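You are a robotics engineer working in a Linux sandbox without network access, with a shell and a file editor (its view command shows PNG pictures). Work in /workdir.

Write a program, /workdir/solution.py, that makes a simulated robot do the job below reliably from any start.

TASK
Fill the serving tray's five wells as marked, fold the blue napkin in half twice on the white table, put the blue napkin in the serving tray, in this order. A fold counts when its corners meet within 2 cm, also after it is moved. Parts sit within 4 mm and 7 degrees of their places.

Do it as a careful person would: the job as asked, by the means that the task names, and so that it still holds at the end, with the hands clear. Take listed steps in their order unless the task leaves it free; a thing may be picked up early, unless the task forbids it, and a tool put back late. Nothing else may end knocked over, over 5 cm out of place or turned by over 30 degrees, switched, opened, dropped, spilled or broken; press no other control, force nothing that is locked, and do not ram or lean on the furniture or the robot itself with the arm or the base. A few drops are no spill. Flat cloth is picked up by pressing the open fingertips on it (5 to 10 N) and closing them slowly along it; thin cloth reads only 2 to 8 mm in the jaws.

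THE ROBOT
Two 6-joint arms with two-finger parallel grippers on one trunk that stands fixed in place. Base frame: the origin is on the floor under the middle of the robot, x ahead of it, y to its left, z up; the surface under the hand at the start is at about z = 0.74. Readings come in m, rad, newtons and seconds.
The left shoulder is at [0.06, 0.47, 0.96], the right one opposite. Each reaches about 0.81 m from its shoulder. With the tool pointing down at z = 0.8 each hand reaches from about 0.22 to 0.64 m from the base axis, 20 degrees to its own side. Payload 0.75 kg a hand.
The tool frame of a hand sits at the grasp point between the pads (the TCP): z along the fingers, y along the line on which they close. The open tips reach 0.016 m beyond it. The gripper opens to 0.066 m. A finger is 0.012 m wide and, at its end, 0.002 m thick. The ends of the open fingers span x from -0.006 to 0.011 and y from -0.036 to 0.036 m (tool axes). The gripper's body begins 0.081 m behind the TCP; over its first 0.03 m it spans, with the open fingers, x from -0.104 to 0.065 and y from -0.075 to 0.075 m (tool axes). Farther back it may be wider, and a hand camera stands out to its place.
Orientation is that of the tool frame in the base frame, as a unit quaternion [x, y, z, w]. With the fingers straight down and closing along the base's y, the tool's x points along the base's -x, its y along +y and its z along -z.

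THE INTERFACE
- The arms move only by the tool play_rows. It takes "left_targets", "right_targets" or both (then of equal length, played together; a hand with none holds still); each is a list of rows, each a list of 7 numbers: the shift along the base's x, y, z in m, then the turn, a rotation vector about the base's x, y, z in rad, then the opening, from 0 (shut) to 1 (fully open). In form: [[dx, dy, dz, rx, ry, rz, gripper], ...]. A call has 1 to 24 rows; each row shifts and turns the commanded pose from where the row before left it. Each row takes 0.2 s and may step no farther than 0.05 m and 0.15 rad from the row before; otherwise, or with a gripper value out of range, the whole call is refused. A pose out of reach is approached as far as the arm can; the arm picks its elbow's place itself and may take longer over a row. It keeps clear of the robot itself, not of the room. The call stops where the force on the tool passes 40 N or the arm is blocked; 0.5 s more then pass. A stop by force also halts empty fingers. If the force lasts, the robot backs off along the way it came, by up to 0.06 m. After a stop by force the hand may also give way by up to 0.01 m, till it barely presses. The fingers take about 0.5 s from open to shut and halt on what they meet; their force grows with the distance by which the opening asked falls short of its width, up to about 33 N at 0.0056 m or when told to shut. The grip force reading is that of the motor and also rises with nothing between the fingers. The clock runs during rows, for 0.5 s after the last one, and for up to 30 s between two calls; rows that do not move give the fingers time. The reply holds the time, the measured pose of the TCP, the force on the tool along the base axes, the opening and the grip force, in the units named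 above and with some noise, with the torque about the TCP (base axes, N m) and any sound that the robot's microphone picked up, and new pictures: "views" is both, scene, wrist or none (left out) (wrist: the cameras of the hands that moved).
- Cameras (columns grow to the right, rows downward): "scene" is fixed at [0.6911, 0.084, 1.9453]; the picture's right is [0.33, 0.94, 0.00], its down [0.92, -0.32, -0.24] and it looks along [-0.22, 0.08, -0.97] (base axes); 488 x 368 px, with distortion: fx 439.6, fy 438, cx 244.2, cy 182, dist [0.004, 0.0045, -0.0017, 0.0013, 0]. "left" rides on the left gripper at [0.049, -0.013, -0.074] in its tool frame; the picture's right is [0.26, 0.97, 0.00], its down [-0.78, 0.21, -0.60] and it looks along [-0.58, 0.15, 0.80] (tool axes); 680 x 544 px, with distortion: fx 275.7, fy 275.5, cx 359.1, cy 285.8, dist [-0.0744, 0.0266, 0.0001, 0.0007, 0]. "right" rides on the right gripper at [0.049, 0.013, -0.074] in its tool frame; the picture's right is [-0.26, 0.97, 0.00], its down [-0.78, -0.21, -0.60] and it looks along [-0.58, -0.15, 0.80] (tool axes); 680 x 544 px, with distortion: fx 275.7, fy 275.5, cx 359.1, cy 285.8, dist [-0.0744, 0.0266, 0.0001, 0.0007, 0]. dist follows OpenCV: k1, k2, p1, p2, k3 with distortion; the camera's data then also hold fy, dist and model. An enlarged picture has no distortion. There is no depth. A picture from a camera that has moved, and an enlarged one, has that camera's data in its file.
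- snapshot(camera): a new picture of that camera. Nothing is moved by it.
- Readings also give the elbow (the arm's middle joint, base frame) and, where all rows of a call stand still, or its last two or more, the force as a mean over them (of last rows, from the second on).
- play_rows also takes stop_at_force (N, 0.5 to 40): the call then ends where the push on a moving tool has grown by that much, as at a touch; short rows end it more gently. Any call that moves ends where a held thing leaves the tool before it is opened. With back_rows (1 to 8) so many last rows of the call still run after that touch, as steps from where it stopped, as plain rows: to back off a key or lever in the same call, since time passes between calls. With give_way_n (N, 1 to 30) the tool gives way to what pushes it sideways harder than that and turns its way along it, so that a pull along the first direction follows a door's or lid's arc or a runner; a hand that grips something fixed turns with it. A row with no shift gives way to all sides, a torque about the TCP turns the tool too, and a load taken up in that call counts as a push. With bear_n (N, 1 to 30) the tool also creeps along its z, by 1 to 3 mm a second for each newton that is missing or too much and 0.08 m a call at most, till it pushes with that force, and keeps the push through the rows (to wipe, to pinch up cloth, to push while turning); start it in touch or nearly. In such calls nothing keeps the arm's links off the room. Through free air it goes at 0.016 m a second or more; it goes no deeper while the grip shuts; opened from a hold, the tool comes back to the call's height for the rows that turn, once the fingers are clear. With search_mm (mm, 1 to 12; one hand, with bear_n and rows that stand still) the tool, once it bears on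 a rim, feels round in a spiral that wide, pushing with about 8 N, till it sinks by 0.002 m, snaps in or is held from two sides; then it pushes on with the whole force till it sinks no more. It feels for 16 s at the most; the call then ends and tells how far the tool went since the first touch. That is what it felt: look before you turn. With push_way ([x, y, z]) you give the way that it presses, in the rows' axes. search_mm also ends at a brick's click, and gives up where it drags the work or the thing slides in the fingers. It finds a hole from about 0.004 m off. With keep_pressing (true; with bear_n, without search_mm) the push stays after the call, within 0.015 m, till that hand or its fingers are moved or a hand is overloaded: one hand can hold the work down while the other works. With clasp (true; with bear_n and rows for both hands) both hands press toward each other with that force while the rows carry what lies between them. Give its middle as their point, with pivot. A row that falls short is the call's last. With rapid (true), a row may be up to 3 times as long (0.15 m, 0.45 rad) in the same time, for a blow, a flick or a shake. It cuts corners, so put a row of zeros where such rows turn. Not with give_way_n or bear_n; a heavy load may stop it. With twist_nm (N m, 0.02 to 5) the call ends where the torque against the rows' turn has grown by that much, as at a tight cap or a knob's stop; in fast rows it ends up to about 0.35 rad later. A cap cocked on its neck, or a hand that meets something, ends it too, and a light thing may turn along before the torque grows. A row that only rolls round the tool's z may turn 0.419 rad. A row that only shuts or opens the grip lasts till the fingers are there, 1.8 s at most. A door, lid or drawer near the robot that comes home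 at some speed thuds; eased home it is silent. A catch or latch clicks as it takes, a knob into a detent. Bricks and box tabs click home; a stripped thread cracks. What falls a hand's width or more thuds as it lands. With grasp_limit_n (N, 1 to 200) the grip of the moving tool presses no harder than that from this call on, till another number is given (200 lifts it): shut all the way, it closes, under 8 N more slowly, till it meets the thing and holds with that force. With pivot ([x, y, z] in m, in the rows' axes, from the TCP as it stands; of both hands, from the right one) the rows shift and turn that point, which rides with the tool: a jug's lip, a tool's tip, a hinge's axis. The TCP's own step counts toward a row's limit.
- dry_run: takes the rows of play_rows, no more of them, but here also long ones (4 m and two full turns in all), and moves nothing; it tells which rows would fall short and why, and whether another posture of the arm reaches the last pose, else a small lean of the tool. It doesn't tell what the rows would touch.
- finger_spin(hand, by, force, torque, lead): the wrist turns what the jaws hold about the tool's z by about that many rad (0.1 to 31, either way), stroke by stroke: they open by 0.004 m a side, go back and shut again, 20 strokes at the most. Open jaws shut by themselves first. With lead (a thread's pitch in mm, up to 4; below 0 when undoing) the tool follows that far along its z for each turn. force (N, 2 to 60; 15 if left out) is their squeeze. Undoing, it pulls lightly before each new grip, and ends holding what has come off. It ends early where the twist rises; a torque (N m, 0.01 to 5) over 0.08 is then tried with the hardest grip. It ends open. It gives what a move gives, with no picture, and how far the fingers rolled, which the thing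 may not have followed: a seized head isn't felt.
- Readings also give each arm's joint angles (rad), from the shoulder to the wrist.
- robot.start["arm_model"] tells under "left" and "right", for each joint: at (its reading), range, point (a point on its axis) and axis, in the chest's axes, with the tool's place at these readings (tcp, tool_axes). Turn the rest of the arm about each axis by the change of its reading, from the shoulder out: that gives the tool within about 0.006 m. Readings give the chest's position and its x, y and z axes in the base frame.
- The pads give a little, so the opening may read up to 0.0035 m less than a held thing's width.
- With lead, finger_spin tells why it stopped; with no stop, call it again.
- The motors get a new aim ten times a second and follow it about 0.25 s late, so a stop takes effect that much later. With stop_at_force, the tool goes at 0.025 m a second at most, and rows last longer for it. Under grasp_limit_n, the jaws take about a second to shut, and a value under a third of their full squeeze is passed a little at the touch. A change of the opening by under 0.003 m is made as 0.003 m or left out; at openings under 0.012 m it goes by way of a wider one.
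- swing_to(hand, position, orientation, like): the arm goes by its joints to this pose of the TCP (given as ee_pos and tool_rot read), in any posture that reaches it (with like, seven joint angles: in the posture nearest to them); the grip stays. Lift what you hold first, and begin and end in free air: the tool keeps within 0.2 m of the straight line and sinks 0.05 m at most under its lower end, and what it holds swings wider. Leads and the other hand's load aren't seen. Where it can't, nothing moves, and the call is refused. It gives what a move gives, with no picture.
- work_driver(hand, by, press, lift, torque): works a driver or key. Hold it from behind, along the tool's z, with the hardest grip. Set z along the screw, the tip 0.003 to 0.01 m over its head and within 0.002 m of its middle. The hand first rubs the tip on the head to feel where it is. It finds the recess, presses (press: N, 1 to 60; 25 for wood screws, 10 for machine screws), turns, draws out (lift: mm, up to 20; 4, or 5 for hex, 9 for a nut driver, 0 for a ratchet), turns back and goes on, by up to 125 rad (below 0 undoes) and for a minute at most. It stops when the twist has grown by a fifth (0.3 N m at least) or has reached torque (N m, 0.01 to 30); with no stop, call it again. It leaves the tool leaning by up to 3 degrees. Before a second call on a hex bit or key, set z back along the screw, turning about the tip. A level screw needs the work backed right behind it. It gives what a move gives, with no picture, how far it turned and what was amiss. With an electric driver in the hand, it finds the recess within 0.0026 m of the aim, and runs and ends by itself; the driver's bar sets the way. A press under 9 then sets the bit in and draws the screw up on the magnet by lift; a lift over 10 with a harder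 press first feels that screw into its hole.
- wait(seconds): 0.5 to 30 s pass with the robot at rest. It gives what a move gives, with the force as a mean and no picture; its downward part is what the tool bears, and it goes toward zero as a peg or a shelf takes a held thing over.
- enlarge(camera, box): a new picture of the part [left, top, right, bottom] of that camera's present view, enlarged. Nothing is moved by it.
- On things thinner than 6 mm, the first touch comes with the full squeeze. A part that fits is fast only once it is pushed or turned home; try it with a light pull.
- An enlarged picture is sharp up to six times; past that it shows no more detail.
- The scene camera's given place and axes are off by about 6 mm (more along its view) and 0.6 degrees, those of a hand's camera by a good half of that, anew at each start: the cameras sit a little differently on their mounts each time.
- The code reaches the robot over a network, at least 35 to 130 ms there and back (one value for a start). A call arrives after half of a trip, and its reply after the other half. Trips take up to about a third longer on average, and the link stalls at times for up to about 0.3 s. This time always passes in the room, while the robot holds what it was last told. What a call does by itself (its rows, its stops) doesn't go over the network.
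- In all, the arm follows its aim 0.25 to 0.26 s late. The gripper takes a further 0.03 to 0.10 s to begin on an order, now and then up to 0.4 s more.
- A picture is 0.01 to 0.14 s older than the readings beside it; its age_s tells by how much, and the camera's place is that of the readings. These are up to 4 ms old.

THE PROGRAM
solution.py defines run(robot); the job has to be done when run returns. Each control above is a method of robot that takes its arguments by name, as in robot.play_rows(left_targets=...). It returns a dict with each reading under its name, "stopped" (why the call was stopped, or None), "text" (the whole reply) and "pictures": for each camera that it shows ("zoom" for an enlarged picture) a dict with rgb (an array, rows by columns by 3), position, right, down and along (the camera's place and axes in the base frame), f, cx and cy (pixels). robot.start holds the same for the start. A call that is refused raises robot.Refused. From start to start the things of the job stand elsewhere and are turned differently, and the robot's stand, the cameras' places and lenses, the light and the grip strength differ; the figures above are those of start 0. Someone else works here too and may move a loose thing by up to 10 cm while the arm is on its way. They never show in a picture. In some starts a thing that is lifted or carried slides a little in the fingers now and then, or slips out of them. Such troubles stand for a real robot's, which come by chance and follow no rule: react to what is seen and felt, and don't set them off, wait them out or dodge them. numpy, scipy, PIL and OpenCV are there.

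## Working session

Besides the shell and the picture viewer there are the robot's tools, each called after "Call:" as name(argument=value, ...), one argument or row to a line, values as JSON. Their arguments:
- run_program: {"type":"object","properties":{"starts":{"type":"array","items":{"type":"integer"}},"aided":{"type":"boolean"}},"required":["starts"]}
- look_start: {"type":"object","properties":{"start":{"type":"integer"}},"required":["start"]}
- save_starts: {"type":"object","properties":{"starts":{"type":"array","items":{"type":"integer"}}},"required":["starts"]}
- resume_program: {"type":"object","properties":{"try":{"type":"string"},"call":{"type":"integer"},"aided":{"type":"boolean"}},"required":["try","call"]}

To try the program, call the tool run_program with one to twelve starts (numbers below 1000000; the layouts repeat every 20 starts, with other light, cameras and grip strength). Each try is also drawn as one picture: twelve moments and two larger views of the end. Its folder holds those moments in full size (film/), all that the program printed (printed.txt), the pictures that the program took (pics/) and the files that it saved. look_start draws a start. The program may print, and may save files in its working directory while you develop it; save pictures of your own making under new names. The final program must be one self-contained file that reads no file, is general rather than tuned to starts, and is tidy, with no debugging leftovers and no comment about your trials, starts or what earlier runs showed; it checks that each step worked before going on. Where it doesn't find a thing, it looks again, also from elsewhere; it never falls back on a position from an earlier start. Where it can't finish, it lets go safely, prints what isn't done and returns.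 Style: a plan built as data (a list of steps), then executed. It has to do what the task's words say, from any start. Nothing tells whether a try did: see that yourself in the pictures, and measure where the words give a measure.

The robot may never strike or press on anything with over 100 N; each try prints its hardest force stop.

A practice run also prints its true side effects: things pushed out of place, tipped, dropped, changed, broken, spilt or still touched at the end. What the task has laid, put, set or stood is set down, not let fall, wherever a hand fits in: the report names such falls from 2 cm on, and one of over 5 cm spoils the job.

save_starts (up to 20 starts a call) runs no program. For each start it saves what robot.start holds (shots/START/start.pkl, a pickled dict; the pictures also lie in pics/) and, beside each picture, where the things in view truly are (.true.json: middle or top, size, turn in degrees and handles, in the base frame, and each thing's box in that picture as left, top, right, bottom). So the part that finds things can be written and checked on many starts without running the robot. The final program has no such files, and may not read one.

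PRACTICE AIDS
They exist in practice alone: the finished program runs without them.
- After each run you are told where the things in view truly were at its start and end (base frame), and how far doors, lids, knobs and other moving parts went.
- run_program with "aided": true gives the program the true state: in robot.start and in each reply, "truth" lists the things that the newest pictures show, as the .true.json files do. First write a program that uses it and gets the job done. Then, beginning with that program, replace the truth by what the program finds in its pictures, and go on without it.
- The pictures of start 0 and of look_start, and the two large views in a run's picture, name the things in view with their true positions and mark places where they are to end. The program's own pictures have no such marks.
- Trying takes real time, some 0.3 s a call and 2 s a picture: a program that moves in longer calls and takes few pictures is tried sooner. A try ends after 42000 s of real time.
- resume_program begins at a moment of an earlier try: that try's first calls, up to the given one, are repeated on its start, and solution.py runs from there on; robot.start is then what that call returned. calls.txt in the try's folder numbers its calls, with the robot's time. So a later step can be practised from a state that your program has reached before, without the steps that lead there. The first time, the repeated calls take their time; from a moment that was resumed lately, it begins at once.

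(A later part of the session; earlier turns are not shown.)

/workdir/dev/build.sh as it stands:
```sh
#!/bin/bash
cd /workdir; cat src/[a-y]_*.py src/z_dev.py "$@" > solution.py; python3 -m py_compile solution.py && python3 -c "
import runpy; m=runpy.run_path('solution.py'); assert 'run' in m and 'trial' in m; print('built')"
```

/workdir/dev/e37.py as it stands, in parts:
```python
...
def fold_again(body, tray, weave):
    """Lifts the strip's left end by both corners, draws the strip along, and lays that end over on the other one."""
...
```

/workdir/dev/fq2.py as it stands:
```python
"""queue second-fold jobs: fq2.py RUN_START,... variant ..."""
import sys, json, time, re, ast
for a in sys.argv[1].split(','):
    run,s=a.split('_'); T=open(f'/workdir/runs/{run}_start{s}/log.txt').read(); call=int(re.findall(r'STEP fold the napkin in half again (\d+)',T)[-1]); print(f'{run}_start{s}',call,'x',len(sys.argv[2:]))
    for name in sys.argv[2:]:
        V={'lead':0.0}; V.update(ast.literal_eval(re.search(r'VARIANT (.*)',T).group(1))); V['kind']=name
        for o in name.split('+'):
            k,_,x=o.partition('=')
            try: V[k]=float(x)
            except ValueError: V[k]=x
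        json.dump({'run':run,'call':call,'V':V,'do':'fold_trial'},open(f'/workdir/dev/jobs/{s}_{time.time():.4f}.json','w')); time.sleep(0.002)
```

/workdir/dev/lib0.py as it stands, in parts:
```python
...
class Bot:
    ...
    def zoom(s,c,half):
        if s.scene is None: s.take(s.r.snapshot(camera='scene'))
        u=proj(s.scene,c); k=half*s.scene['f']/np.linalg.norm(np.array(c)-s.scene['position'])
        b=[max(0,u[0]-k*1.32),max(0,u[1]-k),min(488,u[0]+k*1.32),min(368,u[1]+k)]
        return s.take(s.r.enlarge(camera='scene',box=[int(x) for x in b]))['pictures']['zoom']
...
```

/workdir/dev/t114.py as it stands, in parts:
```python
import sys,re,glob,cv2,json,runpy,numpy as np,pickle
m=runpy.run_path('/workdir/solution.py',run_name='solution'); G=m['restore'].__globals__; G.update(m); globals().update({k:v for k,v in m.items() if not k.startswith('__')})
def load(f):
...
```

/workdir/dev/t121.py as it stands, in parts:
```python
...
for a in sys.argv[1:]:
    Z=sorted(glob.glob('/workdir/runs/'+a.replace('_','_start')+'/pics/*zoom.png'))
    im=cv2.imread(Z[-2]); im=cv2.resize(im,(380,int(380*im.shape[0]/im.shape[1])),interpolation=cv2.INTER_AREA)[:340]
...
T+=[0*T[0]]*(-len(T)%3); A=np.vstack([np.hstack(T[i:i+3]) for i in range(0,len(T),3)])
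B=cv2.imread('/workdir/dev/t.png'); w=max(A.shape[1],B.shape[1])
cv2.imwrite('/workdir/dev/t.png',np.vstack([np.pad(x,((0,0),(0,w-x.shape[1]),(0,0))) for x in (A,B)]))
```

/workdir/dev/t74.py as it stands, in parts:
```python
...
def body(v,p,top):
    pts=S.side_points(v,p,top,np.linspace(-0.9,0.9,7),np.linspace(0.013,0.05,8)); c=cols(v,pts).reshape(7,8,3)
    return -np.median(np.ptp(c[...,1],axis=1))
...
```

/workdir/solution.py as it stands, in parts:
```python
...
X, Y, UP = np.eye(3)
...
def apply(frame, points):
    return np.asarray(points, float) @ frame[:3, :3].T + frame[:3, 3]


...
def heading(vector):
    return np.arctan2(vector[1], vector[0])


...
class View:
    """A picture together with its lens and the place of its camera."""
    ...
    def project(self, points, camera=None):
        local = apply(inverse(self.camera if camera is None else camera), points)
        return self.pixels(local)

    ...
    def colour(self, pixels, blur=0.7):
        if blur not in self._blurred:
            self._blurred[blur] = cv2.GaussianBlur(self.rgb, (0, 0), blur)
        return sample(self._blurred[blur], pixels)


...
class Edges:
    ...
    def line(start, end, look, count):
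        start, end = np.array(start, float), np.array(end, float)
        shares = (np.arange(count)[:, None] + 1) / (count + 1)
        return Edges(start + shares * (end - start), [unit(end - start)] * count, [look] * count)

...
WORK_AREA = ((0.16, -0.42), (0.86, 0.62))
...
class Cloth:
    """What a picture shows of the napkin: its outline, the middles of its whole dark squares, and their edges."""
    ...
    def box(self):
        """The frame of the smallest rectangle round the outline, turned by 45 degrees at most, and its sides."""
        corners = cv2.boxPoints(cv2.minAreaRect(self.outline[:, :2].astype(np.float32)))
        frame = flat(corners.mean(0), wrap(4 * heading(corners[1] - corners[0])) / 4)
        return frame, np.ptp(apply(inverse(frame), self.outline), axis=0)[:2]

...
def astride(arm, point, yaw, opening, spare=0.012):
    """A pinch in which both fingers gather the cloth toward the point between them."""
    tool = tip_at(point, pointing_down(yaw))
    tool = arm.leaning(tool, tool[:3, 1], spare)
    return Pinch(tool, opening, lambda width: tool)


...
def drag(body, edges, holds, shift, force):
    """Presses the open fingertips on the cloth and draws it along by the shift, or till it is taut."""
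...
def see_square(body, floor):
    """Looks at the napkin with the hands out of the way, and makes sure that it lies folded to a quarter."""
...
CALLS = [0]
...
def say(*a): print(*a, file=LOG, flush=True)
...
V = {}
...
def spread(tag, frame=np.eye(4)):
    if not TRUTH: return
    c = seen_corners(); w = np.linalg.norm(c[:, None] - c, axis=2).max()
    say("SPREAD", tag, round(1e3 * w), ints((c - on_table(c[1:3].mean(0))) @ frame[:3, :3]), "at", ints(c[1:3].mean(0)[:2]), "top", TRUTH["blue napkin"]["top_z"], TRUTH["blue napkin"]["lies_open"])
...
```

```bash
cd /workdir && cat >> dev/e37.py <<'E'
def stroke(body, at, shift, force, opening=0.03):
    square = see_square(body, 0.0); say("PLAN", CALLS[0]); spread("stroke")
    frame, sides = square.box()
    point = apply(frame, np.r_[np.array(at) - sides / 2, 0])
    hold = astride(body.right, point + UP * 0.002, heading(frame[:3, 1]), opening)
    drag(body, square.edges, {body.right: hold}, frame[:3, :3] @ np.r_[shift, 0], force)
def stroke_trial(body, tray, weave):
    say("STEP fold again (job)", V.get("kind")); fold_again(body, tray, weave)
    stroke(body, (0.04, 0.045), (0, -0.015), V.get("f", 2))
    stroke(body, (0.145, 0.035), (0, -0.012), V.get("f", 2))
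    see_square(body, 0.0); spread("stroke")
E
cat > dev/t122.py <<'E'
"""plan views (fixed frame) of the last N zooms of a try: t122.py RUN_START:N ..."""
import sys,re,glob,cv2,json,runpy,numpy as np,ast
m=runpy.run_path('/workdir/solution.py'); globals().update({k:v for k,v in m.items() if not k.startswith('__')})
def load(f):
    j=json.load(open(f[:-3]+'json')); j['rgb']=cv2.imread(f)[...,::-1]; return View(j)
T=[]
for a in sys.argv[1:]:
    a,_,n=a.partition(':'); Z=sorted(glob.glob('/workdir/runs/'+a.replace('_','_start')+'/pics/*zoom.png'))
    Z=[Z[int(i)] for i in n.split(',')]; fr=None
    for f in Z:
        v=load(f)
        if fr is None: fr,_=Cloth(v,0.747,WORK_AREA).box()
        ys,xs=np.mgrid[0:286,0:286]/1.3e3; P=apply(fr,np.stack([xs-0.11,0.11-ys,0*xs+0.007],-1)); im=v.colour(v.project(P),0.5); im=np.clip(im*235/np.percentile(im,97),0,255).astype(np.uint8)[...,::-1].copy()
        for y in range(0,286,13): cv2.line(im,(0,y),(6,y),(0,0,255),1)
        cv2.putText(im,a+' '+f[-12:-9],(30,12),0,0.45,(0,0,255),1); T.append(im)
T+=[0*T[0]]*(-len(T)%4); cv2.imwrite('/workdir/dev/t.png',np.vstack([np.hstack(T[i:i+4]) for i in range(0,len(T),4)]))
E
sed -i "s/'do':'fold_trial'/'do':V.get('do','fold_trial')/" dev/fq2.py
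dev/build.sh dev/e37.py && python3 dev/fq2.py 110_345 do=stroke_trial+lead=0
```

```text
built
110_start345 161 x 1
```

Call:
resume_program(
  try="110_start345",
  call=161,
  aided=true,
)

```text
start 345: the program ran to its end; ended at 420 s after 47 calls; force stops 0; side effects: none; picture: runs/116_start345/film.png
truly, at the start (base frame, m): serving tray middle [0.476, 0.392, 0.756], turned 81.0 degrees; juice glass middle [0.499, 0.475, 0.786], turned 81.0 degrees; green dip pot middle [0.586, 0.416, 0.769], turned 81.0 degrees; yellow butter pot middle [0.57, 0.317, 0.767], turned 81.0 degrees; white salt shaker middle [0.471, 0.297, 0.773], turned 81.0 degrees; black pepper shaker middle [0.484, 0.381, 0.773], turned 81.0 degrees; blue napkin middle [0.479, -0.053, 0.74], its own corners [[0.296, 0.136, 0.741], [0.293, -0.227, 0.741], [0.653, -0.236, 0.741], [0.656, 0.127, 0.741]], 100% lying open; white table top [0.57, 0.13, 0.74], turned -90.0 degrees; serving tray top [0.517, 0.386, 0.746], turned 81.0 degrees
truly, at the end (base frame, m): serving tray middle [0.475, 0.393, 0.756], turned 81.0 degrees; juice glass middle [0.333, 0.301, 0.798], turned 46.0 degrees; green dip pot middle [0.341, 0.371, 0.781], turned 33.0 degrees; yellow butter pot middle [0.351, 0.432, 0.779], turned 94.0 degrees; white salt shaker middle [0.361, 0.486, 0.785], turned 150.0 degrees; black pepper shaker middle [0.368, 0.531, 0.785], turned 104.0 degrees; blue napkin middle [0.445, -0.001, 0.744], its own corners [[0.556, -0.066, 0.744], [0.548, -0.059, 0.741], [0.549, -0.062, 0.742], [0.545, -0.068, 0.742]], 26% lying open; white table top [0.57, 0.13, 0.74], turned -90.0 degrees; serving tray top [0.516, 0.386, 0.746], turned 81.0 degrees; yellow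 screw cap middle [0.33, -0.493, 0.757], turned 0.0 degrees; blue screw cap middle [0.33, -0.558, 0.757], turned 0.0 degrees; red screw cap middle [0.33, -0.428, 0.757], turned 0.0 degrees; green screw cap middle [0.33, -0.623, 0.757], turned 0.0 degrees; white dripper middle [0.405, -0.549, 0.76], turned 0.0 degrees; white dripper middle [0.405, -0.453, 0.76], turned 0.0 degrees; dripper stand middle [0.405, -0.525, 0.748], turned -90.0 degrees
```

```bash
cd /workdir; sed -n '/AT laid/,$p' runs/116_start345/log.txt | grep -E "AT laid|pressed|dragged|SPREAD|TROUBLE|CRASH|Error" | cut -c1-130; python3 dev/t122.py 116_345:-3,-2,-1
```

```text
AT laid tip off [-30, 40, 13] corners from goal [[0, 72, 18], [3, 10, 1], [4, 7, 2], [-10, 56, 32]] top 0.777 w 2.0
SPREAD left off 13 [[8, -3, 4], [0, 2, 1], [0, -2, 2], [-4, -6, 3]] at [543, -58] top 0.766 0.27
SPREAD stroke 13 [[9, -3, 4], [-1, 2, 1], [1, -2, 2], [-4, -7, 3]] at [543, -58] top 0.766 0.27
    pressed right [-1.2 -1.3  2.9] [-0.3  0.5 -0.2]
    dragged right [-2.  -5.4  2.7]
SPREAD stroke 13 [[8, -5, 5], [0, 2, 1], [0, -2, 2], [-4, -8, 3]] at [544, -57] top 0.766 0.26
    pressed right [ 1.7 -0.5  8. ] [ 0.1 -0.3 -0.3]
    dragged right [ 1.4 -1.7  8.2]
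SPREAD stroke 11 [[8, -6, 4], [-1, 2, 1], [1, -2, 2], [-4, -8, 2]] at [544, -57] top 0.767 0.26
```

View /workdir/dev/t.png

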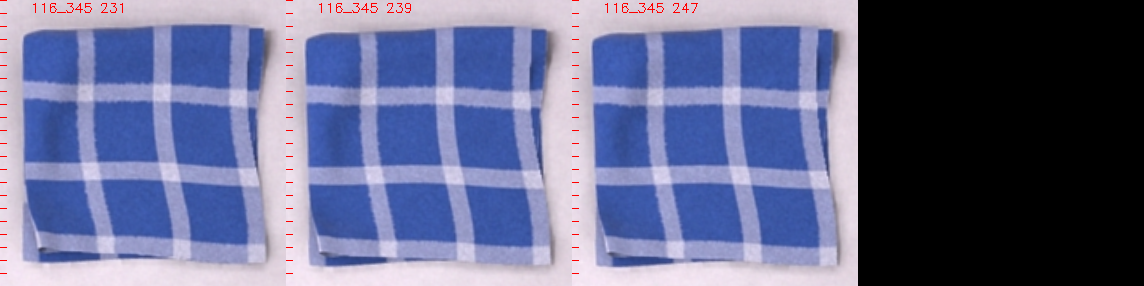

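```bash
cd /workdir; cat > dev/t123.py <<'E'
"""crops of the crease-end corner on the table (before the carry), 2 px per mm, 10 mm ticks: t123.py RUN ..."""
import sys,re,glob,cv2,json,runpy,numpy as np,ast
m=runpy.run_path('/workdir/solution.py'); globals().update({k:v for k,v in m.items() if not k.startswith('__')})
def load(f):
    j=json.load(open(f[:-3]+'json')); j['rgb']=cv2.imread(f)[...,::-1]; return View(j)
T=[]
for a in sys.argv[1:]:
  for d in sorted(glob.glob('/workdir/runs/'+(a.replace('_','_start') if '_' in a else a+'_start*'))):
    for f in sorted(glob.glob(d+'/pics/*zoom.png'))[::-1]:
        v=load(f)
        try: fr,sides=Cloth(v,0.747,WORK_AREA).box()
        except Trouble: continue
        if fr[1,3]<0.12 and abs(sides-0.185).max()<0.035: break
    ys,xs=np.mgrid[0:130,0:140]/2e3; P=apply(fr,np.stack([xs-0.008-sides[0]/2,0.055-ys-sides[1]/2,0*xs+0.005],-1)); im=v.colour(v.project(P),0.4); im=np.clip(im*235/np.percentile(im,97),0,255).astype(np.uint8)[...,::-1].copy()
    for y in range(10,130,20): cv2.line(im,(0,y),(5,y),(0,0,255),1)
    for x in range(16,140,20): cv2.line(im,(x,124),(x,130),(0,0,255),1)
    cv2.putText(im,d[-12:].replace('_start',' '),(40,12),0,0.4,(0,0,255),1); T.append(im)
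T+=[0*T[0]]*(-len(T)%8); cv2.imwrite('/workdir/dev/t.png',np.vstack([np.hstack(T[i:i+8]) for i in range(0,len(T),8)]))
E
python3 dev/t123.py 108 109; for d in $(ls -d runs/09[5-9]_* runs/10[0-3]_* runs/110_*); do [ -f $d/log.txt ] && grep -q "SPREAD END" $d/log.txt && grep -q "SPREAD left off" $d/log.txt && echo $d $(grep "SPREAD left off" $d/log.txt | tail -1 | cut -d' ' -f4-16) END $(grep "SPREAD END" $d/log.txt | tail -1 | cut -d' ' -f3); done | python3 -c "
import sys,re,numpy as np
R=[]
for l in sys.stdin:
    n=list(map(int,re.findall(r'-?\d+',l.split(' ',1)[1]))); R.append([int(l[5:8]),n[0],n[1],n[2],n[10],n[11],n[-1]])
R=np.array(R); R=R[R[:,1]<30]
for r in np.unique(R[:,0]):
    a=R[R[:,0]==r]; print(r,len(a),'spread,c0x,c0y,c3x,c3y,END mean',a[:,1:].mean(0).round(1),'sd',a[:,1:].std(0).round(1))
a=R[(R[:,0]<110)&(R[:,6]<30)]; X=np.c_[np.ones(len(a)),a[:,1],(a[:,2]+a[:,4])/2,(a[:,3]+a[:,5])/2]; print(np.linalg.lstsq(X,a[:,6],rcond=None)[0].round(2))"
```

```text
110 11 spread,c0x,c0y,c3x,c3y,END mean [16.  10.8 -7.5  0.5 -9.5 16.2] sd [5.3 2.2 8.7 2.  8.5 4.9]
[0. 0. 0. 0.]
```

View /workdir/dev/t.png

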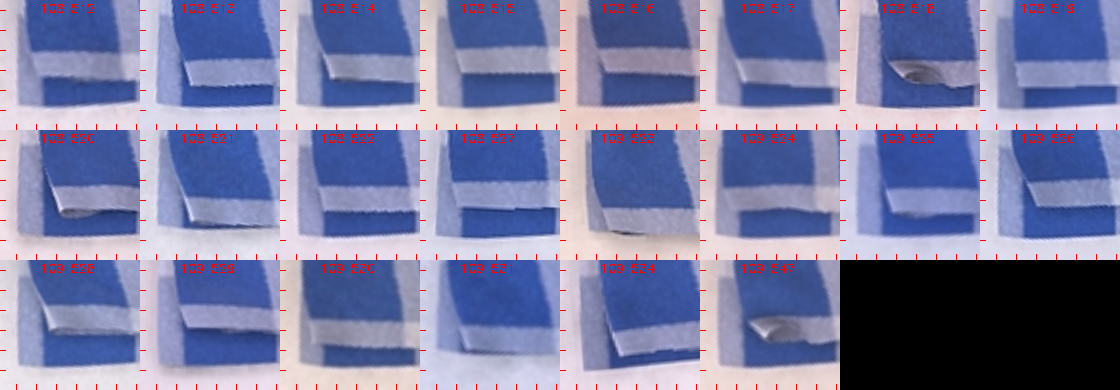

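```bash
cd /workdir && for d in $(ls -d runs/0[5-9]*_* runs/10[0-7]_*); do [ -f $d/log.txt ] && grep -q "SPREAD left off" $d/log.txt && echo $d $(grep "SPREAD left off" $d/log.txt | tail -1 | cut -d' ' -f4-16); done | python3 -c "
import sys,re,numpy as np
R=[]
for l in sys.stdin:
    n=list(map(int,re.findall(r'-?\d+',l.split(' ',1)[1]))); R.append([int(l[5:8]),n[0],n[1],n[2],n[10],n[11]])
R=np.array(R)
for r in np.unique(R[:,0]):
    a=R[R[:,0]==r]
    if len(a)>3: print(r,len(a),'spread,c0x,c0y,c3x,c3y median',np.median(a[:,1:],0),'y range',a[:,3].min(),a[:,3].max(),'x range',a[:,2].min(),a[:,2].max(),a[:,4].min(),a[:,4].max())
"; sed -n 61,86p src/g_carry.py | cut -c1-170; cat dev/b.py | head -30 | cut -c1-200
```

```text
54 12 spread,c0x,c0y,c3x,c3y median [13.   8.  -7.  -4.  -8.5] y range -28 -1 x range -16 10 -7 -1
56 12 spread,c0x,c0y,c3x,c3y median [14.   7.5 -7.  -4.5 -9.5] y range -32 1 x range 0 11 -9 1
57 11 spread,c0x,c0y,c3x,c3y median [17.  4. -3. -5. -9.] y range -23 16 x range 0 15 -12 6
58 12 spread,c0x,c0y,c3x,c3y median [13.   6.5 -6.5 -3.5 -8.5] y range -24 -1 x range -1 11 -9 -1
59 12 spread,c0x,c0y,c3x,c3y median [11.5  7.  -4.5 -3.  -6. ] y range -13 1 x range 2 13 -9 0
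67 12 spread,c0x,c0y,c3x,c3y median [ 44.5 -22.  -26.   -5.5 -18.5] y range -44 43 x range -27 6 -15 1
68 12 spread,c0x,c0y,c3x,c3y median [13.   5.  -8.  -5.  -9.5] y range -12 -3 x range 2 7 -9 -4
70 11 spread,c0x,c0y,c3x,c3y median [ 13.   4.  -9.  -6. -10.] y range -22 -2 x range 1 10 -9 -2
71 12 spread,c0x,c0y,c3x,c3y median [ 16.5   5.  -10.   -5.  -12.5] y range -25 -8 x range -1 12 -9 -3
76 12 spread,c0x,c0y,c3x,c3y median [11.5  5.  -3.5 -5.5 -5. ] y range -16 2 x range 0 10 -7 -2
77 12 spread,c0x,c0y,c3x,c3y median [11.   8.5  0.5 -2.  -1. ] y range -16 3 x range 4 11 -5 2
83 12 spread,c0x,c0y,c3x,c3y median [13.  11.   2.   1.   0.5] y range -21 7 x range 7 15 -3 3
93 12 spread,c0x,c0y,c3x,c3y median [10.  8.  2. -2.  1.] y range -15 4 x range 3 11 -4 0
94 12 spread,c0x,c0y,c3x,c3y median [11.   7.5  1.  -1.5  0. ] y range -10 8 x range 1 17 -4 1
def lay_in_tray(body, tray):
    """Nips the folded napkin where all its layers join, lifts that corner and tows the rest after it into the tray."""
    arm = body.left
    for depth in CORNER_DEPTHS:
        tray.survey(body)
        square = see_square(body, 0.0); spread("before carry")
        frame, _ = square.box(); note("stack", ints(frame[:2, 3]), ints(square.box()[1]), np.degrees(heading(frame[:3, 0])))
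        ahead = unit(frame[:3, 1] - frame[:3, 0])
        anchor = square.border(frame[:3, 3], ahead, 0.02) - depth * ahead
        hold = nip(anchor, ahead, depth + 0.018, astride(arm, anchor, heading(ahead) - np.pi / 2, 0).tool, 0.157, 0.005)
        if pinch(body, square.edges[(square.edges.points - anchor) @ ahead < -0.01], {arm: hold}, 4, 0.022):
            break
    else:
        raise Trouble("the folded napkin is not caught")
    start = flat(apply(arm.tool, TIP), heading(ahead) - np.pi / 2)
    frames = way_in(tray, start, bay_frame(tray) @ pose(Y * ((anchor - frame[:3, 3]) @ ahead)))
    tools = [arm.leaning(tip_at(apply(each, UP * height), each @ pose(axes=pointing_down(0))), spare=0.008)
             for each, height in zip(frames, towing_heights(tray, frames))]
    note("room", round(1e3 * min(tray.clearance(apply(tool, hand_points(0))) for tool in tools[:-3])), ints(towing_heights(tray, frames).max()))
    tools = [raised(arm.tool, 0.02)] + tools; towed(arm, start, 0)
    for way in np.array_split(np.arange(len(tools)), 6):
        body.travel({arm: [tools[index] for index in way]}, step=0.02, views="wrist"); towed(arm, frames[way[-1] - 1], way[-1])
        check_hold([arm])
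    let_go(body, arm, frames[-1][:3, 1], 0.04)


"""batch summary: b.py RUN..."""
import sys,re,glob,ast
for run in sys.argv[1:]:
  for d in sorted(glob.glob(f'/workdir/runs/{run}_start*'),key=lambda x:int(x.split('start')[-1])):
    t=open(d+'/log.txt').read(); s=d.split('start')[-1]
    def sp(tag):
        m=re.findall(r'SPREAD '+tag+r' (\d+) (\[\[.*?\]\])',t)
        if not m: return '-'
        c=ast.literal_eval(m[-1][1]); return f"{m[-1][0]:>3} ({c[0][0]:3d},{c[0][1]:3d} {c[3][0]:3d},{c[3][1]:3d} |{c[1][1]})"
    k=re.search(r"'kind': '(\S+)'",t); w=re.findall(r'closed left.*WIDTH (\S+)',t[t.rfind('STEP lay the'):])
    turn=re.findall(r'CORNER.* turn (\S+)',t)
    print(s,k and k.group(1),'f1',sp('fold1')[4:],'turn',*turn[-1:],'rest',sp('left off'),'w',*w,'END',sp('END'),*re.findall(r'TROUBLE.*|CRASH.*',t))
```

```bash
cd /workdir && echo '{"lead": 0.016, "side": 0.0, "in": 4, "ltilt": 12, "lback": 8, "roff": "R"}' > dev/V.json && dev/build.sh dev/e37.py; ls dev/jobs | grep -v taken
```

```text
built
```

Call:
run_program(
  starts=[301,309,328,345,354,357,358,370,375,528,529,534],
  aided=true,
)

```text
start 301: the program ran to its end; ended at 670 s after 307 calls; force stops 0; side effects: none; picture: runs/117_start301/film.png
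truly, at the start (base frame, m): serving tray middle [0.503, 0.396, 0.756], turned -98.0 degrees; juice glass middle [0.481, 0.313, 0.786], turned -98.0 degrees; green dip pot middle [0.393, 0.371, 0.769], turned -98.0 degrees; yellow butter pot middle [0.407, 0.47, 0.767], turned -98.0 degrees; white salt shaker middle [0.506, 0.492, 0.773], turned -98.0 degrees; black pepper shaker middle [0.494, 0.407, 0.773], turned -98.0 degrees; blue napkin middle [0.485, -0.081, 0.74], its own corners [[0.329, 0.131, 0.741], [0.28, -0.227, 0.741], [0.633, -0.286, 0.741], [0.685, 0.074, 0.741]], 100% lying open; white table top [0.52, 0.13, 0.74], turned -90.0 degrees; serving tray top [0.462, 0.402, 0.746], turned -98.0 degrees
truly, at the end (base frame, m): serving tray middle [0.503, 0.396, 0.756], turned -98.0 degrees; juice glass middle [0.644, 0.49, 0.798], turned -93.0 degrees; green dip pot middle [0.635, 0.421, 0.781], turned -99.0 degrees; yellow butter pot middle [0.627, 0.359, 0.779], turned -179.0 degrees; white salt shaker middle [0.618, 0.307, 0.785], turned -109.0 degrees; black pepper shaker middle [0.611, 0.258, 0.785], turned -126.0 degrees; blue napkin middle [0.464, 0.402, 0.749], its own corners [[0.352, 0.334, 0.747], [0.372, 0.328, 0.747], [0.372, 0.333, 0.748], [0.352, 0.348, 0.747]], 26% lying open; white table top [0.52, 0.13, 0.74], turned -90.0 degrees; serving tray top [0.461, 0.402, 0.746], turned -98.0 degrees; yellow screw cap middle [0.28, -0.493, 0.757], turned 0.0 degrees; blue screw cap middle [0.28, -0.558, 0.757], turned 0.0 degrees; red screw cap middle [0.28, -0.428, 0.757], turned 0.0 degrees; white dripper middle [0.355, -0.501, 0.76], turned 0.0 degrees; white dripper middle [0.355, -0.549, 0.76], turned 0.0 degrees; green screw cap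 middle [0.28, -0.623, 0.757], turned 0.0 degrees; white dripper middle [0.355, -0.453, 0.76], turned 0.0 degrees
Trying again: the butter pot or the tray has moved.
Trying again: the butter pot or the tray has moved.
Trying again: an arm was stopped on its way (stopped in row 5 (left hand): the held thing left the tool; the commanded pose is now the measured one).
The pepper shaker has fallen over.
solution.py:1682: RuntimeWarning: invalid value encountered in arccos
  note("pick lean", np.degrees(np.arccos(-pick[2, 2])).round(), ints(pick[:3, 3]), np.degrees(arm.angles_for(pick)[3:]).round(), "place lean", np.degrees(np.arccos(-place[2, 2])).round(), ints(place[:3, 3]), np.degrees(arm.angles_for(place)[3:]).round(), "width", width, "RELAY" * int(lies(place @ held)))
The pepper shaker has fallen over.
Trying again: an arm was stopped on its way (stopped in row 6 (left hand): the held thing left the tool; the commanded pose is now the measured one).
The pepper shaker has fallen over.
The pepper shaker has fallen over.

start 309: the program ran to its end; ended at 687 s after 276 calls; force stops 0; side effects: none; picture: runs/117_start309/film.png
truly, at the start (base frame, m): serving tray middle [0.446, 0.347, 0.756], turned -91.0 degrees; juice glass middle [0.434, 0.262, 0.786], turned -91.0 degrees; green dip pot middle [0.34, 0.309, 0.769], turned -91.0 degrees; yellow butter pot middle [0.342, 0.409, 0.767], turned -91.0 degrees; white salt shaker middle [0.438, 0.442, 0.773], turned -91.0 degrees; black pepper shaker middle [0.436, 0.357, 0.773], turned -91.0 degrees; blue napkin middle [0.462, -0.107, 0.74], its own corners [[0.293, 0.095, 0.741], [0.264, -0.267, 0.741], [0.623, -0.302, 0.741], [0.651, 0.06, 0.741]], 100% lying open; white table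 top [0.52, 0.08, 0.74], turned -90.0 degrees; serving tray top [0.405, 0.348, 0.746], turned -91.0 degrees
truly, at the end (base frame, m): serving tray middle [0.448, 0.346, 0.756], turned -92.0 degrees; juice glass middle [0.579, 0.455, 0.798], turned 57.0 degrees; green dip pot middle [0.576, 0.386, 0.781], turned -90.0 degrees; yellow butter pot middle [0.576, 0.323, 0.779], turned -90.0 degrees; white salt shaker middle [0.572, 0.271, 0.785], turned -105.0 degrees; black pepper shaker middle [0.574, 0.222, 0.785], turned -101.0 degrees; blue napkin middle [0.412, 0.345, 0.749], its own corners [[0.331, 0.255, 0.748], [0.323, 0.253, 0.747], [0.324, 0.257, 0.748], [0.328, 0.266, 0.749]], 26% lying open; white table top [0.52, 0.08, 0.74], turned -90.0 degrees; serving tray top [0.406, 0.348, 0.746], turned -92.0 degrees; red screw cap middle [0.28, -0.478, 0.757], turned 0.0 degrees; yellow screw cap middle [0.28, -0.543, 0.757], turned 0.0 degrees; white dripper middle [0.355, -0.503, 0.76], turned 0.0 degrees; blue screw cap middle [0.28, -0.608, 0.757], turned 0.0 degrees; white dripper middle [0.355, -0.551, 0.76], turned 0.0 degrees; white dripper middle [0.355, -0.599, 0.76], turned 0.0 degrees; dripper stand middle [0.355, -0.575, 0.748], turned -90.0 degrees
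Trying again: the juice glass or the tray has moved.
Trying again: an arm was stopped on its way (stopped in row 8 (left hand): the held thing left the tool; the commanded pose is now the measured one).
The juice glass has fallen over.
The juice glass has fallen over.
The juice glass has fallen over.
The juice glass has fallen over.
The juice glass has fallen over.
The juice glass has fallen over.
The juice glass has fallen over.

start 328: the program ran to its end; ended at 304 s after 164 calls; force stops 0; side effects: none; picture: runs/117_start328/film.png
truly, at the start (base frame, m): serving tray middle [0.453, 0.354, 0.756], turned -94.0 degrees; juice glass middle [0.437, 0.27, 0.786], turned -94.0 degrees; green dip pot middle [0.346, 0.321, 0.769], turned -94.0 degrees; yellow butter pot middle [0.352, 0.421, 0.767], turned -94.0 degrees; white salt shaker middle [0.449, 0.45, 0.773], turned -94.0 degrees; black pepper shaker middle [0.444, 0.365, 0.773], turned -94.0 degrees; blue napkin middle [0.424, -0.084, 0.74], its own corners [[0.265, 0.126, 0.741], [0.219, -0.234, 0.741], [0.575, -0.287, 0.741], [0.621, 0.074, 0.741]], 100% lying open; white table top [0.52, 0.08, 0.74], turned -90.0 degrees; serving tray top [0.412, 0.357, 0.746], turned -94.0 degrees
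truly, at the end (base frame, m): serving tray middle [0.453, 0.354, 0.756], turned -94.0 degrees; juice glass middle [0.586, 0.458, 0.798], turned -69.0 degrees; green dip pot middle [0.585, 0.389, 0.781], turned -93.0 degrees; yellow butter pot middle [0.58, 0.325, 0.779], turned -97.0 degrees; white salt shaker middle [0.577, 0.272, 0.785], turned -105.0 degrees; black pepper shaker middle [0.572, 0.226, 0.785], turned -93.0 degrees; blue napkin middle [0.412, 0.353, 0.749], its own corners [[0.325, 0.271, 0.749], [0.317, 0.267, 0.747], [0.318, 0.269, 0.748], [0.324, 0.279, 0.749]], 27% lying open; white table top [0.52, 0.08, 0.74], turned -90.0 degrees; serving tray top [0.411, 0.357, 0.746], turned -94.0 degrees; red screw cap middle [0.28, -0.478, 0.757], turned 0.0 degrees; yellow screw cap middle [0.28, -0.543, 0.757], turned 0.0 degrees; blue screw cap middle [0.28, -0.608, 0.757], turned 0.0 degrees; white dripper middle [0.355, -0.503, 0.76], turned 0.0 degrees; white dripper middle [0.355, -0.551, 0.76], turned 0.0 degrees; white dripper middle [0.355, -0.599, 0.76], turned 0.0 degrees; dripper stand middle [0.355, -0.575, 0.748], turned -90.0 degrees

start 345: the program ran to its end; ended at 293 s after 159 calls; force stops 0; side effects: none; picture: runs/117_start345/film.png
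truly, at the start (base frame, m): serving tray middle [0.476, 0.392, 0.756], turned 81.0 degrees; juice glass middle [0.499, 0.475, 0.786], turned 81.0 degrees; green dip pot middle [0.586, 0.416, 0.769], turned 81.0 degrees; yellow butter pot middle [0.57, 0.317, 0.767], turned 81.0 degrees; white salt shaker middle [0.471, 0.297, 0.773], turned 81.0 degrees; black pepper shaker middle [0.484, 0.381, 0.773], turned 81.0 degrees; blue napkin middle [0.479, -0.053, 0.74], its own corners [[0.296, 0.136, 0.741], [0.293, -0.227, 0.741], [0.653, -0.236, 0.741], [0.656, 0.127, 0.741]], 100% lying open; white table top [0.57, 0.13, 0.74], turned -90.0 degrees; serving tray top [0.517, 0.386, 0.746], turned 81.0 degrees
truly, at the end (base frame, m): serving tray middle [0.476, 0.392, 0.756], turned 81.0 degrees; juice glass middle [0.332, 0.303, 0.798], turned 43.0 degrees; green dip pot middle [0.343, 0.369, 0.781], turned 44.0 degrees; yellow butter pot middle [0.353, 0.432, 0.779], turned 93.0 degrees; white salt shaker middle [0.361, 0.483, 0.785], turned 119.0 degrees; black pepper shaker middle [0.369, 0.531, 0.785], turned 105.0 degrees; blue napkin middle [0.528, 0.39, 0.749], its own corners [[0.609, 0.301, 0.749], [0.611, 0.294, 0.747], [0.609, 0.294, 0.748], [0.6, 0.301, 0.749]], 27% lying open; white table top [0.57, 0.13, 0.74], turned -90.0 degrees; serving tray top [0.517, 0.386, 0.746], turned 81.0 degrees; yellow screw cap middle [0.33, -0.493, 0.757], turned 0.0 degrees; blue screw cap middle [0.33, -0.558, 0.757], turned 0.0 degrees; red screw cap middle [0.33, -0.428, 0.757], turned 0.0 degrees; green screw cap middle [0.33, -0.623, 0.757], turned 0.0 degrees; white dripper middle [0.405, -0.549, 0.76], turned 0.0 degrees; dripper stand middle [0.405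, -0.525, 0.748], turned -90.0 degrees; white dripper middle [0.405, -0.597, 0.76], turned 0.0 degrees

start 354: the program ran to its end; ended at 297 s after 155 calls; force stops 0; side effects: none; picture: runs/117_start354/film.png
truly, at the start (base frame, m): serving tray middle [0.528, 0.38, 0.756], turned -174.0 degrees; juice glass middle [0.442, 0.38, 0.786], turned -174.0 degrees; green dip pot middle [0.476, 0.48, 0.769], turned -174.0 degrees; yellow butter pot middle [0.576, 0.491, 0.767], turned -174.0 degrees; white salt shaker middle [0.621, 0.4, 0.773], turned -174.0 degrees; black pepper shaker middle [0.537, 0.391, 0.773], turned -174.0 degrees; blue napkin middle [0.434, -0.046, 0.74], its own corners [[0.232, 0.123, 0.741], [0.268, -0.239, 0.741], [0.627, -0.209, 0.741], [0.59, 0.152, 0.741]], 100% lying open; white table top [0.52, 0.13, 0.74], turned -90.0 degrees; serving tray top [0.523, 0.421, 0.746], turned -174.0 degrees
truly, at the end (base frame, m): serving tray middle [0.528, 0.38, 0.756], turned -174.0 degrees; juice glass middle [0.652, 0.265, 0.798], turned -172.0 degrees; green dip pot middle [0.586, 0.256, 0.781], turned 150.0 degrees; yellow butter pot middle [0.523, 0.25, 0.779], turned 162.0 degrees; white salt shaker middle [0.469, 0.245, 0.785], turned 161.0 degrees; black pepper shaker middle [0.422, 0.238, 0.785], turned 162.0 degrees; blue napkin middle [0.492, 0.421, 0.749], its own corners [[0.405, 0.338, 0.749], [0.404, 0.329, 0.747], [0.403, 0.332, 0.748], [0.407, 0.346, 0.749]], 27% lying open; white table top [0.52, 0.13, 0.74], turned -90.0 degrees; serving tray top [0.523, 0.421, 0.746], turned -174.0 degrees; yellow screw cap middle [0.28, -0.493, 0.757], turned 0.0 degrees; blue screw cap middle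 [0.28, -0.558, 0.757], turned 0.0 degrees; red screw cap middle [0.28, -0.428, 0.757], turned 0.0 degrees; white dripper middle [0.355, -0.501, 0.76], turned 0.0 degrees; white dripper middle [0.355, -0.453, 0.76], turned 0.0 degrees; white dripper middle [0.355, -0.549, 0.76], turned 0.0 degrees; green screw cap middle [0.28, -0.623, 0.757], turned 0.0 degrees

start 357: the program ran to its end; ended at 301 s after 156 calls; force stops 0; side effects: none; picture: runs/117_start357/film.png
truly, at the start (base frame, m): serving tray middle [0.561, 0.351, 0.756], turned 78.0 degrees; juice glass middle [0.588, 0.432, 0.786], turned 78.0 degrees; green dip pot middle [0.672, 0.369, 0.769], turned 78.0 degrees; yellow butter pot middle [0.652, 0.271, 0.767], turned 78.0 degrees; white salt shaker middle [0.552, 0.256, 0.773], turned 78.0 degrees; black pepper shaker middle [0.569, 0.339, 0.773], turned 78.0 degrees; blue napkin middle [0.495, -0.02, 0.74], its own corners [[0.311, 0.169, 0.741], [0.309, -0.194, 0.741], [0.67, -0.203, 0.741], [0.672, 0.161, 0.741]], 100% lying open; white table top [0.57, 0.13, 0.74], turned -90.0 degrees; serving tray top [0.602, 0.343, 0.746], turned 78.0 degrees
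truly, at the end (base frame, m): serving tray middle [0.561, 0.351, 0.756], turned 78.0 degrees; juice glass middle [0.413, 0.268, 0.798], turned 53.0 degrees; green dip pot middle [0.426, 0.335, 0.781], turned 44.0 degrees; yellow butter pot middle [0.44, 0.397, 0.779], turned 92.0 degrees; white salt shaker middle [0.453, 0.449, 0.785], turned 102.0 degrees; black pepper shaker middle [0.461, 0.495, 0.785], turned 102.0 degrees; blue napkin middle [0.619, 0.349, 0.749], its own corners [[0.69, 0.247, 0.749], [0.687, 0.244, 0.747], [0.682, 0.244, 0.748], [0.68, 0.249, 0.749]], 26% lying open; white table top [0.57, 0.13, 0.74], turned -90.0 degrees; serving tray top [0.602, 0.343, 0.746], turned 78.0 degrees; yellow screw cap middle [0.33, -0.493, 0.757], turned 0.0 degrees; blue screw cap middle [0.33, -0.558, 0.757], turned 0.0 degrees; red screw cap middle [0.33, -0.428, 0.757], turned 0.0 degrees; white dripper middle [0.405, -0.501, 0.76], turned 0.0 degrees; green screw cap middle [0.33, -0.623, 0.757], turned 0.0 degrees; white dripper middle [0.405, -0.453, 0.76], turned 0.0 degrees; white dripper middle [0.405, -0.549, 0.76], turned 0.0 degrees

start 358: the program ran to its end; ended at 301 s after 157 calls; force stops 0; side effects: none; picture: runs/117_start358/film.png
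truly, at the start (base frame, m): serving tray middle [0.462, 0.382, 0.756], turned -13.0 degrees; juice glass middle [0.543, 0.354, 0.786], turned -13.0 degrees; green dip pot middle [0.478, 0.271, 0.769], turned -13.0 degrees; yellow butter pot middle [0.381, 0.293, 0.767], turned -13.0 degrees; white salt shaker middle [0.367, 0.393, 0.773], turned -13.0 degrees; black pepper shaker middle [0.45, 0.374, 0.773], turned -13.0 degrees; blue napkin middle [0.491, -0.081, 0.74], its own corners [[0.293, 0.093, 0.741], [0.32, -0.269, 0.741], [0.679, -0.249, 0.741], [0.652, 0.113, 0.741]], 100% lying open; white table top [0.57, 0.13, 0.74], turned -90.0 degrees; serving tray top [0.453, 0.342, 0.746], turned -13.0 degrees
truly, at the end (base frame, m): serving tray middle [0.462, 0.382, 0.756], turned -13.0 degrees; juice glass middle [0.38, 0.532, 0.798], turned 12.0 degrees; green dip pot middle [0.447, 0.517, 0.781], turned 48.0 degrees; yellow butter pot middle [0.509, 0.503, 0.779], turned 25.0 degrees; white salt shaker middle [0.559, 0.491, 0.785], turned 0.0 degrees; black pepper shaker middle [0.607, 0.48, 0.785], turned 0.0 degrees; blue napkin middle [0.466, 0.334, 0.749], its own corners [[0.369, 0.254, 0.749], [0.367, 0.26, 0.747], [0.368, 0.263, 0.748], [0.371, 0.263, 0.749]], 26% lying open; white table top [0.57, 0.13, 0.74], turned -90.0 degrees; serving tray top [0.453, 0.342, 0.746], turned -13.0 degrees; yellow screw cap middle [0.33, -0.493, 0.757], turned 0.0 degrees; blue screw cap middle [0.33, -0.558, 0.757], turned 0.0 degrees; red screw cap middle [0.33, -0.428, 0.757], turned 0.0 degrees; green screw cap middle [0.33, -0.623, 0.757], turned 0.0 degrees; white dripper middle [0.405, -0.501, 0.76], turned 0.0 degrees; white dripper middle [0.405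, -0.549, 0.76], turned 0.0 degrees; dripper stand middle [0.405, -0.525, 0.748], turned -90.0 degrees

start 370: the program ran to its end; ended at 368 s after 201 calls; force stops 0; side effects: none; picture: runs/117_start370/film.png
truly, at the start (base frame, m): serving tray middle [0.608, 0.373, 0.756], turned -12.0 degrees; juice glass middle [0.69, 0.347, 0.786], turned -12.0 degrees; green dip pot middle [0.627, 0.263, 0.769], turned -12.0 degrees; yellow butter pot middle [0.529, 0.283, 0.767], turned -12.0 degrees; white salt shaker middle [0.513, 0.383, 0.773], turned -12.0 degrees; black pepper shaker middle [0.597, 0.366, 0.773], turned -12.0 degrees; blue napkin middle [0.506, -0.069, 0.74], its own corners [[0.336, 0.132, 0.741], [0.309, -0.229, 0.741], [0.667, -0.263, 0.741], [0.695, 0.099, 0.741]], 100% lying open; white table top [0.57, 0.13, 0.74], turned -90.0 degrees; serving tray top [0.6, 0.333, 0.746], turned -12.0 degrees
truly, at the end (base frame, m): serving tray middle [0.608, 0.373, 0.756], turned -12.0 degrees; juice glass middle [0.523, 0.521, 0.798], turned 0.0 degrees; green dip pot middle [0.591, 0.507, 0.781], turned 23.0 degrees; yellow butter pot middle [0.653, 0.495, 0.779], turned 86.0 degrees; white salt shaker middle [0.706, 0.484, 0.785], turned 29.0 degrees; black pepper shaker middle [0.752, 0.475, 0.785], turned -20.0 degrees; blue napkin middle [0.602, 0.325, 0.749], its own corners [[0.506, 0.251, 0.749], [0.498, 0.253, 0.747], [0.498, 0.256, 0.747], [0.508, 0.261, 0.748]], 27% lying open; white table top [0.57, 0.13, 0.74], turned -90.0 degrees; serving tray top [0.6, 0.333, 0.746], turned -12.0 degrees; yellow screw cap middle [0.33, -0.493, 0.757], turned 0.0 degrees; blue screw cap middle [0.33, -0.558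, 0.757], turned 0.0 degrees; red screw cap middle [0.33, -0.428, 0.757], turned 0.0 degrees; green screw cap middle [0.33, -0.623, 0.757], turned 0.0 degrees; white dripper middle [0.405, -0.501, 0.76], turned 0.0 degrees; white dripper middle [0.405, -0.549, 0.76], turned 0.0 degrees; white dripper middle [0.405, -0.453, 0.76], turned 0.0 degrees
Trying again: the pepper shaker is caught on the rim.

start 375: the program ran to its end; ended at 409 s after 212 calls; force stops 0; side effects: none; picture: runs/117_start375/film.png
truly, at the start (base frame, m): serving tray middle [0.538, 0.354, 0.756], turned 87.0 degrees; juice glass middle [0.553, 0.438, 0.786], turned 87.0 degrees; green dip pot middle [0.645, 0.388, 0.769], turned 87.0 degrees; yellow butter pot middle [0.639, 0.288, 0.767], turned 87.0 degrees; white salt shaker middle [0.543, 0.258, 0.773], turned 87.0 degrees; black pepper shaker middle [0.547, 0.343, 0.773], turned 87.0 degrees; blue napkin middle [0.495, -0.02, 0.74], its own corners [[0.311, 0.169, 0.741], [0.309, -0.194, 0.741], [0.67, -0.203, 0.741], [0.672, 0.161, 0.741]], 100% lying open; white table top [0.57, 0.13, 0.74], turned -90.0 degrees; serving tray top [0.579, 0.351, 0.746], turned 87.0 degrees
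truly, at the end (base frame, m): serving tray middle [0.541, 0.353, 0.756], turned 87.0 degrees; juice glass middle [0.406, 0.247, 0.798], turned 57.0 degrees; green dip pot middle [0.411, 0.316, 0.781], turned 61.0 degrees; yellow butter pot middle [0.414, 0.38, 0.779], turned 91.0 degrees; white salt shaker middle [0.416, 0.431, 0.785], turned 100.0 degrees; black pepper shaker middle [0.418, 0.479, 0.785], turned 114.0 degrees; blue napkin middle [0.6, 0.357, 0.75], its own corners [[0.694, 0.269, 0.748], [0.693, 0.283, 0.748], [0.685, 0.28, 0.748], [0.678, 0.26, 0.747]], 26% lying open; white table top [0.57, 0.13, 0.74], turned -90.0 degrees; serving tray top [0.582, 0.351, 0.746], turned 87.0 degrees; yellow screw cap middle [0.33, -0.493, 0.757], turned 0.0 degrees; red screw cap middle [0.33, -0.428, 0.757], turned 0.0 degrees; blue screw cap middle [0.33, -0.558, 0.757], turned 0.0 degrees; green screw cap middle [0.33, -0.623, 0.757], turned 0.0 degrees; white dripper middle [0.405, -0.501, 0.76], turned 0.0 degrees; white dripper middle [0.405, -0.453, 0.76], turned 0.0 degrees; white dripper middle [0.405, -0.549, 0.76], turned 0.0 degrees
Trying again: the butter pot or the tray has moved.
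Trying again: the butter pot or the tray has moved.
Trying again: an arm was stopped on its way (stopped in row 5 (left hand): the held thing left the tool; the commanded pose is now the measured one).

start 528: the program ran to its end; ended at 529 s after 237 calls; force stops 0; side effects: none; picture: runs/117_start528/film.png
truly, at the start (base frame, m): serving tray middle [0.453, 0.354, 0.756], turned -94.0 degrees; juice glass middle [0.437, 0.27, 0.786], turned -94.0 degrees; green dip pot middle [0.346, 0.321, 0.769], turned -94.0 degrees; yellow butter pot middle [0.352, 0.421, 0.767], turned -94.0 degrees; white salt shaker middle [0.449, 0.45, 0.773], turned -94.0 degrees; black pepper shaker middle [0.444, 0.365, 0.773], turned -94.0 degrees; blue napkin middle [0.424, -0.084, 0.74], its own corners [[0.265, 0.126, 0.741], [0.219, -0.234, 0.741], [0.575, -0.287, 0.741], [0.621, 0.074, 0.741]], 100% lying open; white table top [0.52, 0.08, 0.74], turned -90.0 degrees; serving tray top [0.412, 0.357, 0.746], turned -94.0 degrees
truly, at the end (base frame, m): serving tray middle [0.453, 0.354, 0.756], turned -94.0 degrees; juice glass middle [0.586, 0.457, 0.798], turned -66.0 degrees; green dip pot middle [0.584, 0.389, 0.781], turned -116.0 degrees; yellow butter pot middle [0.579, 0.326, 0.779], turned -94.0 degrees; white salt shaker middle [0.575, 0.273, 0.785], turned -36.0 degrees; black pepper shaker middle [0.572, 0.225, 0.785], turned -152.0 degrees; blue napkin middle [0.414, 0.357, 0.749], its own corners [[0.327, 0.274, 0.749], [0.321, 0.272, 0.747], [0.32, 0.275, 0.747], [0.326, 0.283, 0.749]], 27% lying open; white table top [0.52, 0.08, 0.74], turned -90.0 degrees; serving tray top [0.411, 0.357, 0.746], turned -94.0 degrees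; yellow screw cap middle [0.28, -0.543, 0.757], turned 0.0 degrees; red screw cap middle [0.28, -0.478, 0.757], turned 0.0 degrees; blue screw cap middle [0.28, -0.608, 0.757], turned 0.0 degrees; white dripper middle [0.355, -0.503, 0.76], turned 0.0 degrees; white dripper middle [0.355, -0.551, 0.76], turned 0.0 degrees; white dripper middle [0.355, -0.599, 0.76], turned 0.0 degrees; dripper stand middle [0.355, -0.575, 0.748], turned -90.0 degrees
Trying again: an arm was stopped on its way (stopped in row 7 (left hand): the held thing left the tool; the commanded pose is now the measured one).
The salt shaker has fallen over.
The salt shaker has fallen over.
Trying again: an arm was stopped on its way (stopped in row 4 (left hand): the held thing left the tool; the commanded pose is now the measured one).
The pepper shaker has fallen over.
Trying again: the pepper shaker or the tray has moved.

start 529: the program ran to its end; ended at 301 s after 164 calls; force stops 0; side effects: none; picture: runs/117_start529/film.png
truly, at the start (base frame, m): serving tray middle [0.446, 0.347, 0.756], turned -91.0 degrees; juice glass middle [0.434, 0.262, 0.786], turned -91.0 degrees; green dip pot middle [0.34, 0.309, 0.769], turned -91.0 degrees; yellow butter pot middle [0.342, 0.409, 0.767], turned -91.0 degrees; white salt shaker middle [0.438, 0.442, 0.773], turned -91.0 degrees; black pepper shaker middle [0.436, 0.357, 0.773], turned -91.0 degrees; blue napkin middle [0.462, -0.107, 0.74], its own corners [[0.293, 0.095, 0.741], [0.264, -0.267, 0.741], [0.623, -0.302, 0.741], [0.651, 0.06, 0.741]], 100% lying open; white table top [0.52, 0.08, 0.74], turned -90.0 degrees; serving tray top [0.405, 0.348, 0.746], turned -91.0 degrees
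truly, at the end (base frame, m): serving tray middle [0.446, 0.347, 0.756], turned -91.0 degrees; juice glass middle [0.578, 0.456, 0.798], turned -69.0 degrees; green dip pot middle [0.576, 0.387, 0.781], turned -90.0 degrees; yellow butter pot middle [0.574, 0.323, 0.779], turned -91.0 degrees; white salt shaker middle [0.571, 0.272, 0.785], turned -104.0 degrees; black pepper shaker middle [0.573, 0.223, 0.785], turned -90.0 degrees; blue napkin middle [0.414, 0.344, 0.749], its own corners [[0.336, 0.252, 0.748], [0.326, 0.251, 0.747], [0.327, 0.254, 0.748], [0.334, 0.262, 0.749]], 27% lying open; white table top [0.52, 0.08, 0.74], turned -90.0 degrees; serving tray top [0.405, 0.348, 0.746], turned -91.0 degrees; yellow screw cap middle [0.28, -0.543, 0.757], turned 0.0 degrees; red screw cap middle [0.28, -0.478, 0.757], turned 0.0 degrees; blue screw cap middle [0.28, -0.608, 0.757], turned 0.0 degrees; white dripper middle [0.355, -0.503, 0.76], turned 0.0 degrees; white dripper middle [0.355, -0.551, 0.76], turned 0.0 degrees; white dripper middle [0.355, -0.599, 0.76], turned 0.0 degrees; dripper stand middle [0.355, -0.575, 0.748], turned -90.0 degrees

start 534: the program ran to its end; ended at 476 s after 270 calls; force stops 0; side effects: none; picture: runs/117_start534/film.png
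truly, at the start (base frame, m): serving tray middle [0.528, 0.38, 0.756], turned -174.0 degrees; juice glass middle [0.442, 0.38, 0.786], turned -174.0 degrees; green dip pot middle [0.476, 0.48, 0.769], turned -174.0 degrees; yellow butter pot middle [0.576, 0.491, 0.767], turned -174.0 degrees; white salt shaker middle [0.621, 0.4, 0.773], turned -174.0 degrees; black pepper shaker middle [0.537, 0.391, 0.773], turned -174.0 degrees; blue napkin middle [0.434, -0.046, 0.74], its own corners [[0.232, 0.123, 0.741], [0.268, -0.239, 0.741], [0.627, -0.209, 0.741], [0.59, 0.152, 0.741]], 100% lying open; white table top [0.52, 0.13, 0.74], turned -90.0 degrees; serving tray top [0.523, 0.421, 0.746], turned -174.0 degrees
truly, at the end (base frame, m): serving tray middle [0.528, 0.38, 0.756], turned -174.0 degrees; juice glass middle [0.654, 0.265, 0.798], turned -148.0 degrees; green dip pot middle [0.585, 0.256, 0.781], turned 150.0 degrees; yellow butter pot middle [0.522, 0.249, 0.779], turned 163.0 degrees; white salt shaker middle [0.47, 0.245, 0.785], turned 161.0 degrees; black pepper shaker middle [0.421, 0.239, 0.785], turned 162.0 degrees; blue napkin middle [0.49, 0.414, 0.751], its own corners [[0.43, 0.316, 0.749], [0.419, 0.308, 0.747], [0.419, 0.311, 0.748], [0.428, 0.325, 0.749]], 24% lying open; white table top [0.52, 0.13, 0.74], turned -90.0 degrees; serving tray top [0.523, 0.421, 0.746], turned -174.0 degrees; yellow screw cap middle [0.28, -0.493, 0.757], turned 0.0 degrees; red screw cap middle [0.28, -0.428, 0.757], turned 0.0 degrees; blue screw cap middle [0.28, -0.558, 0.757], turned 0.0 degrees; white dripper middle [0.355, -0.501, 0.76], turned 0.0 degrees; white dripper middle [0.355, -0.453, 0.76], turned 0.0 degrees; white dripper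 middle [0.355, -0.549, 0.76], turned 0.0 degrees; dripper stand middle [0.355, -0.525, 0.748], turned -90.0 degrees
Trying again: the juice glass is caught on the rim.
Trying again: the juice glass is caught on the rim.
Trying again: the juice glass is caught on the rim.
```

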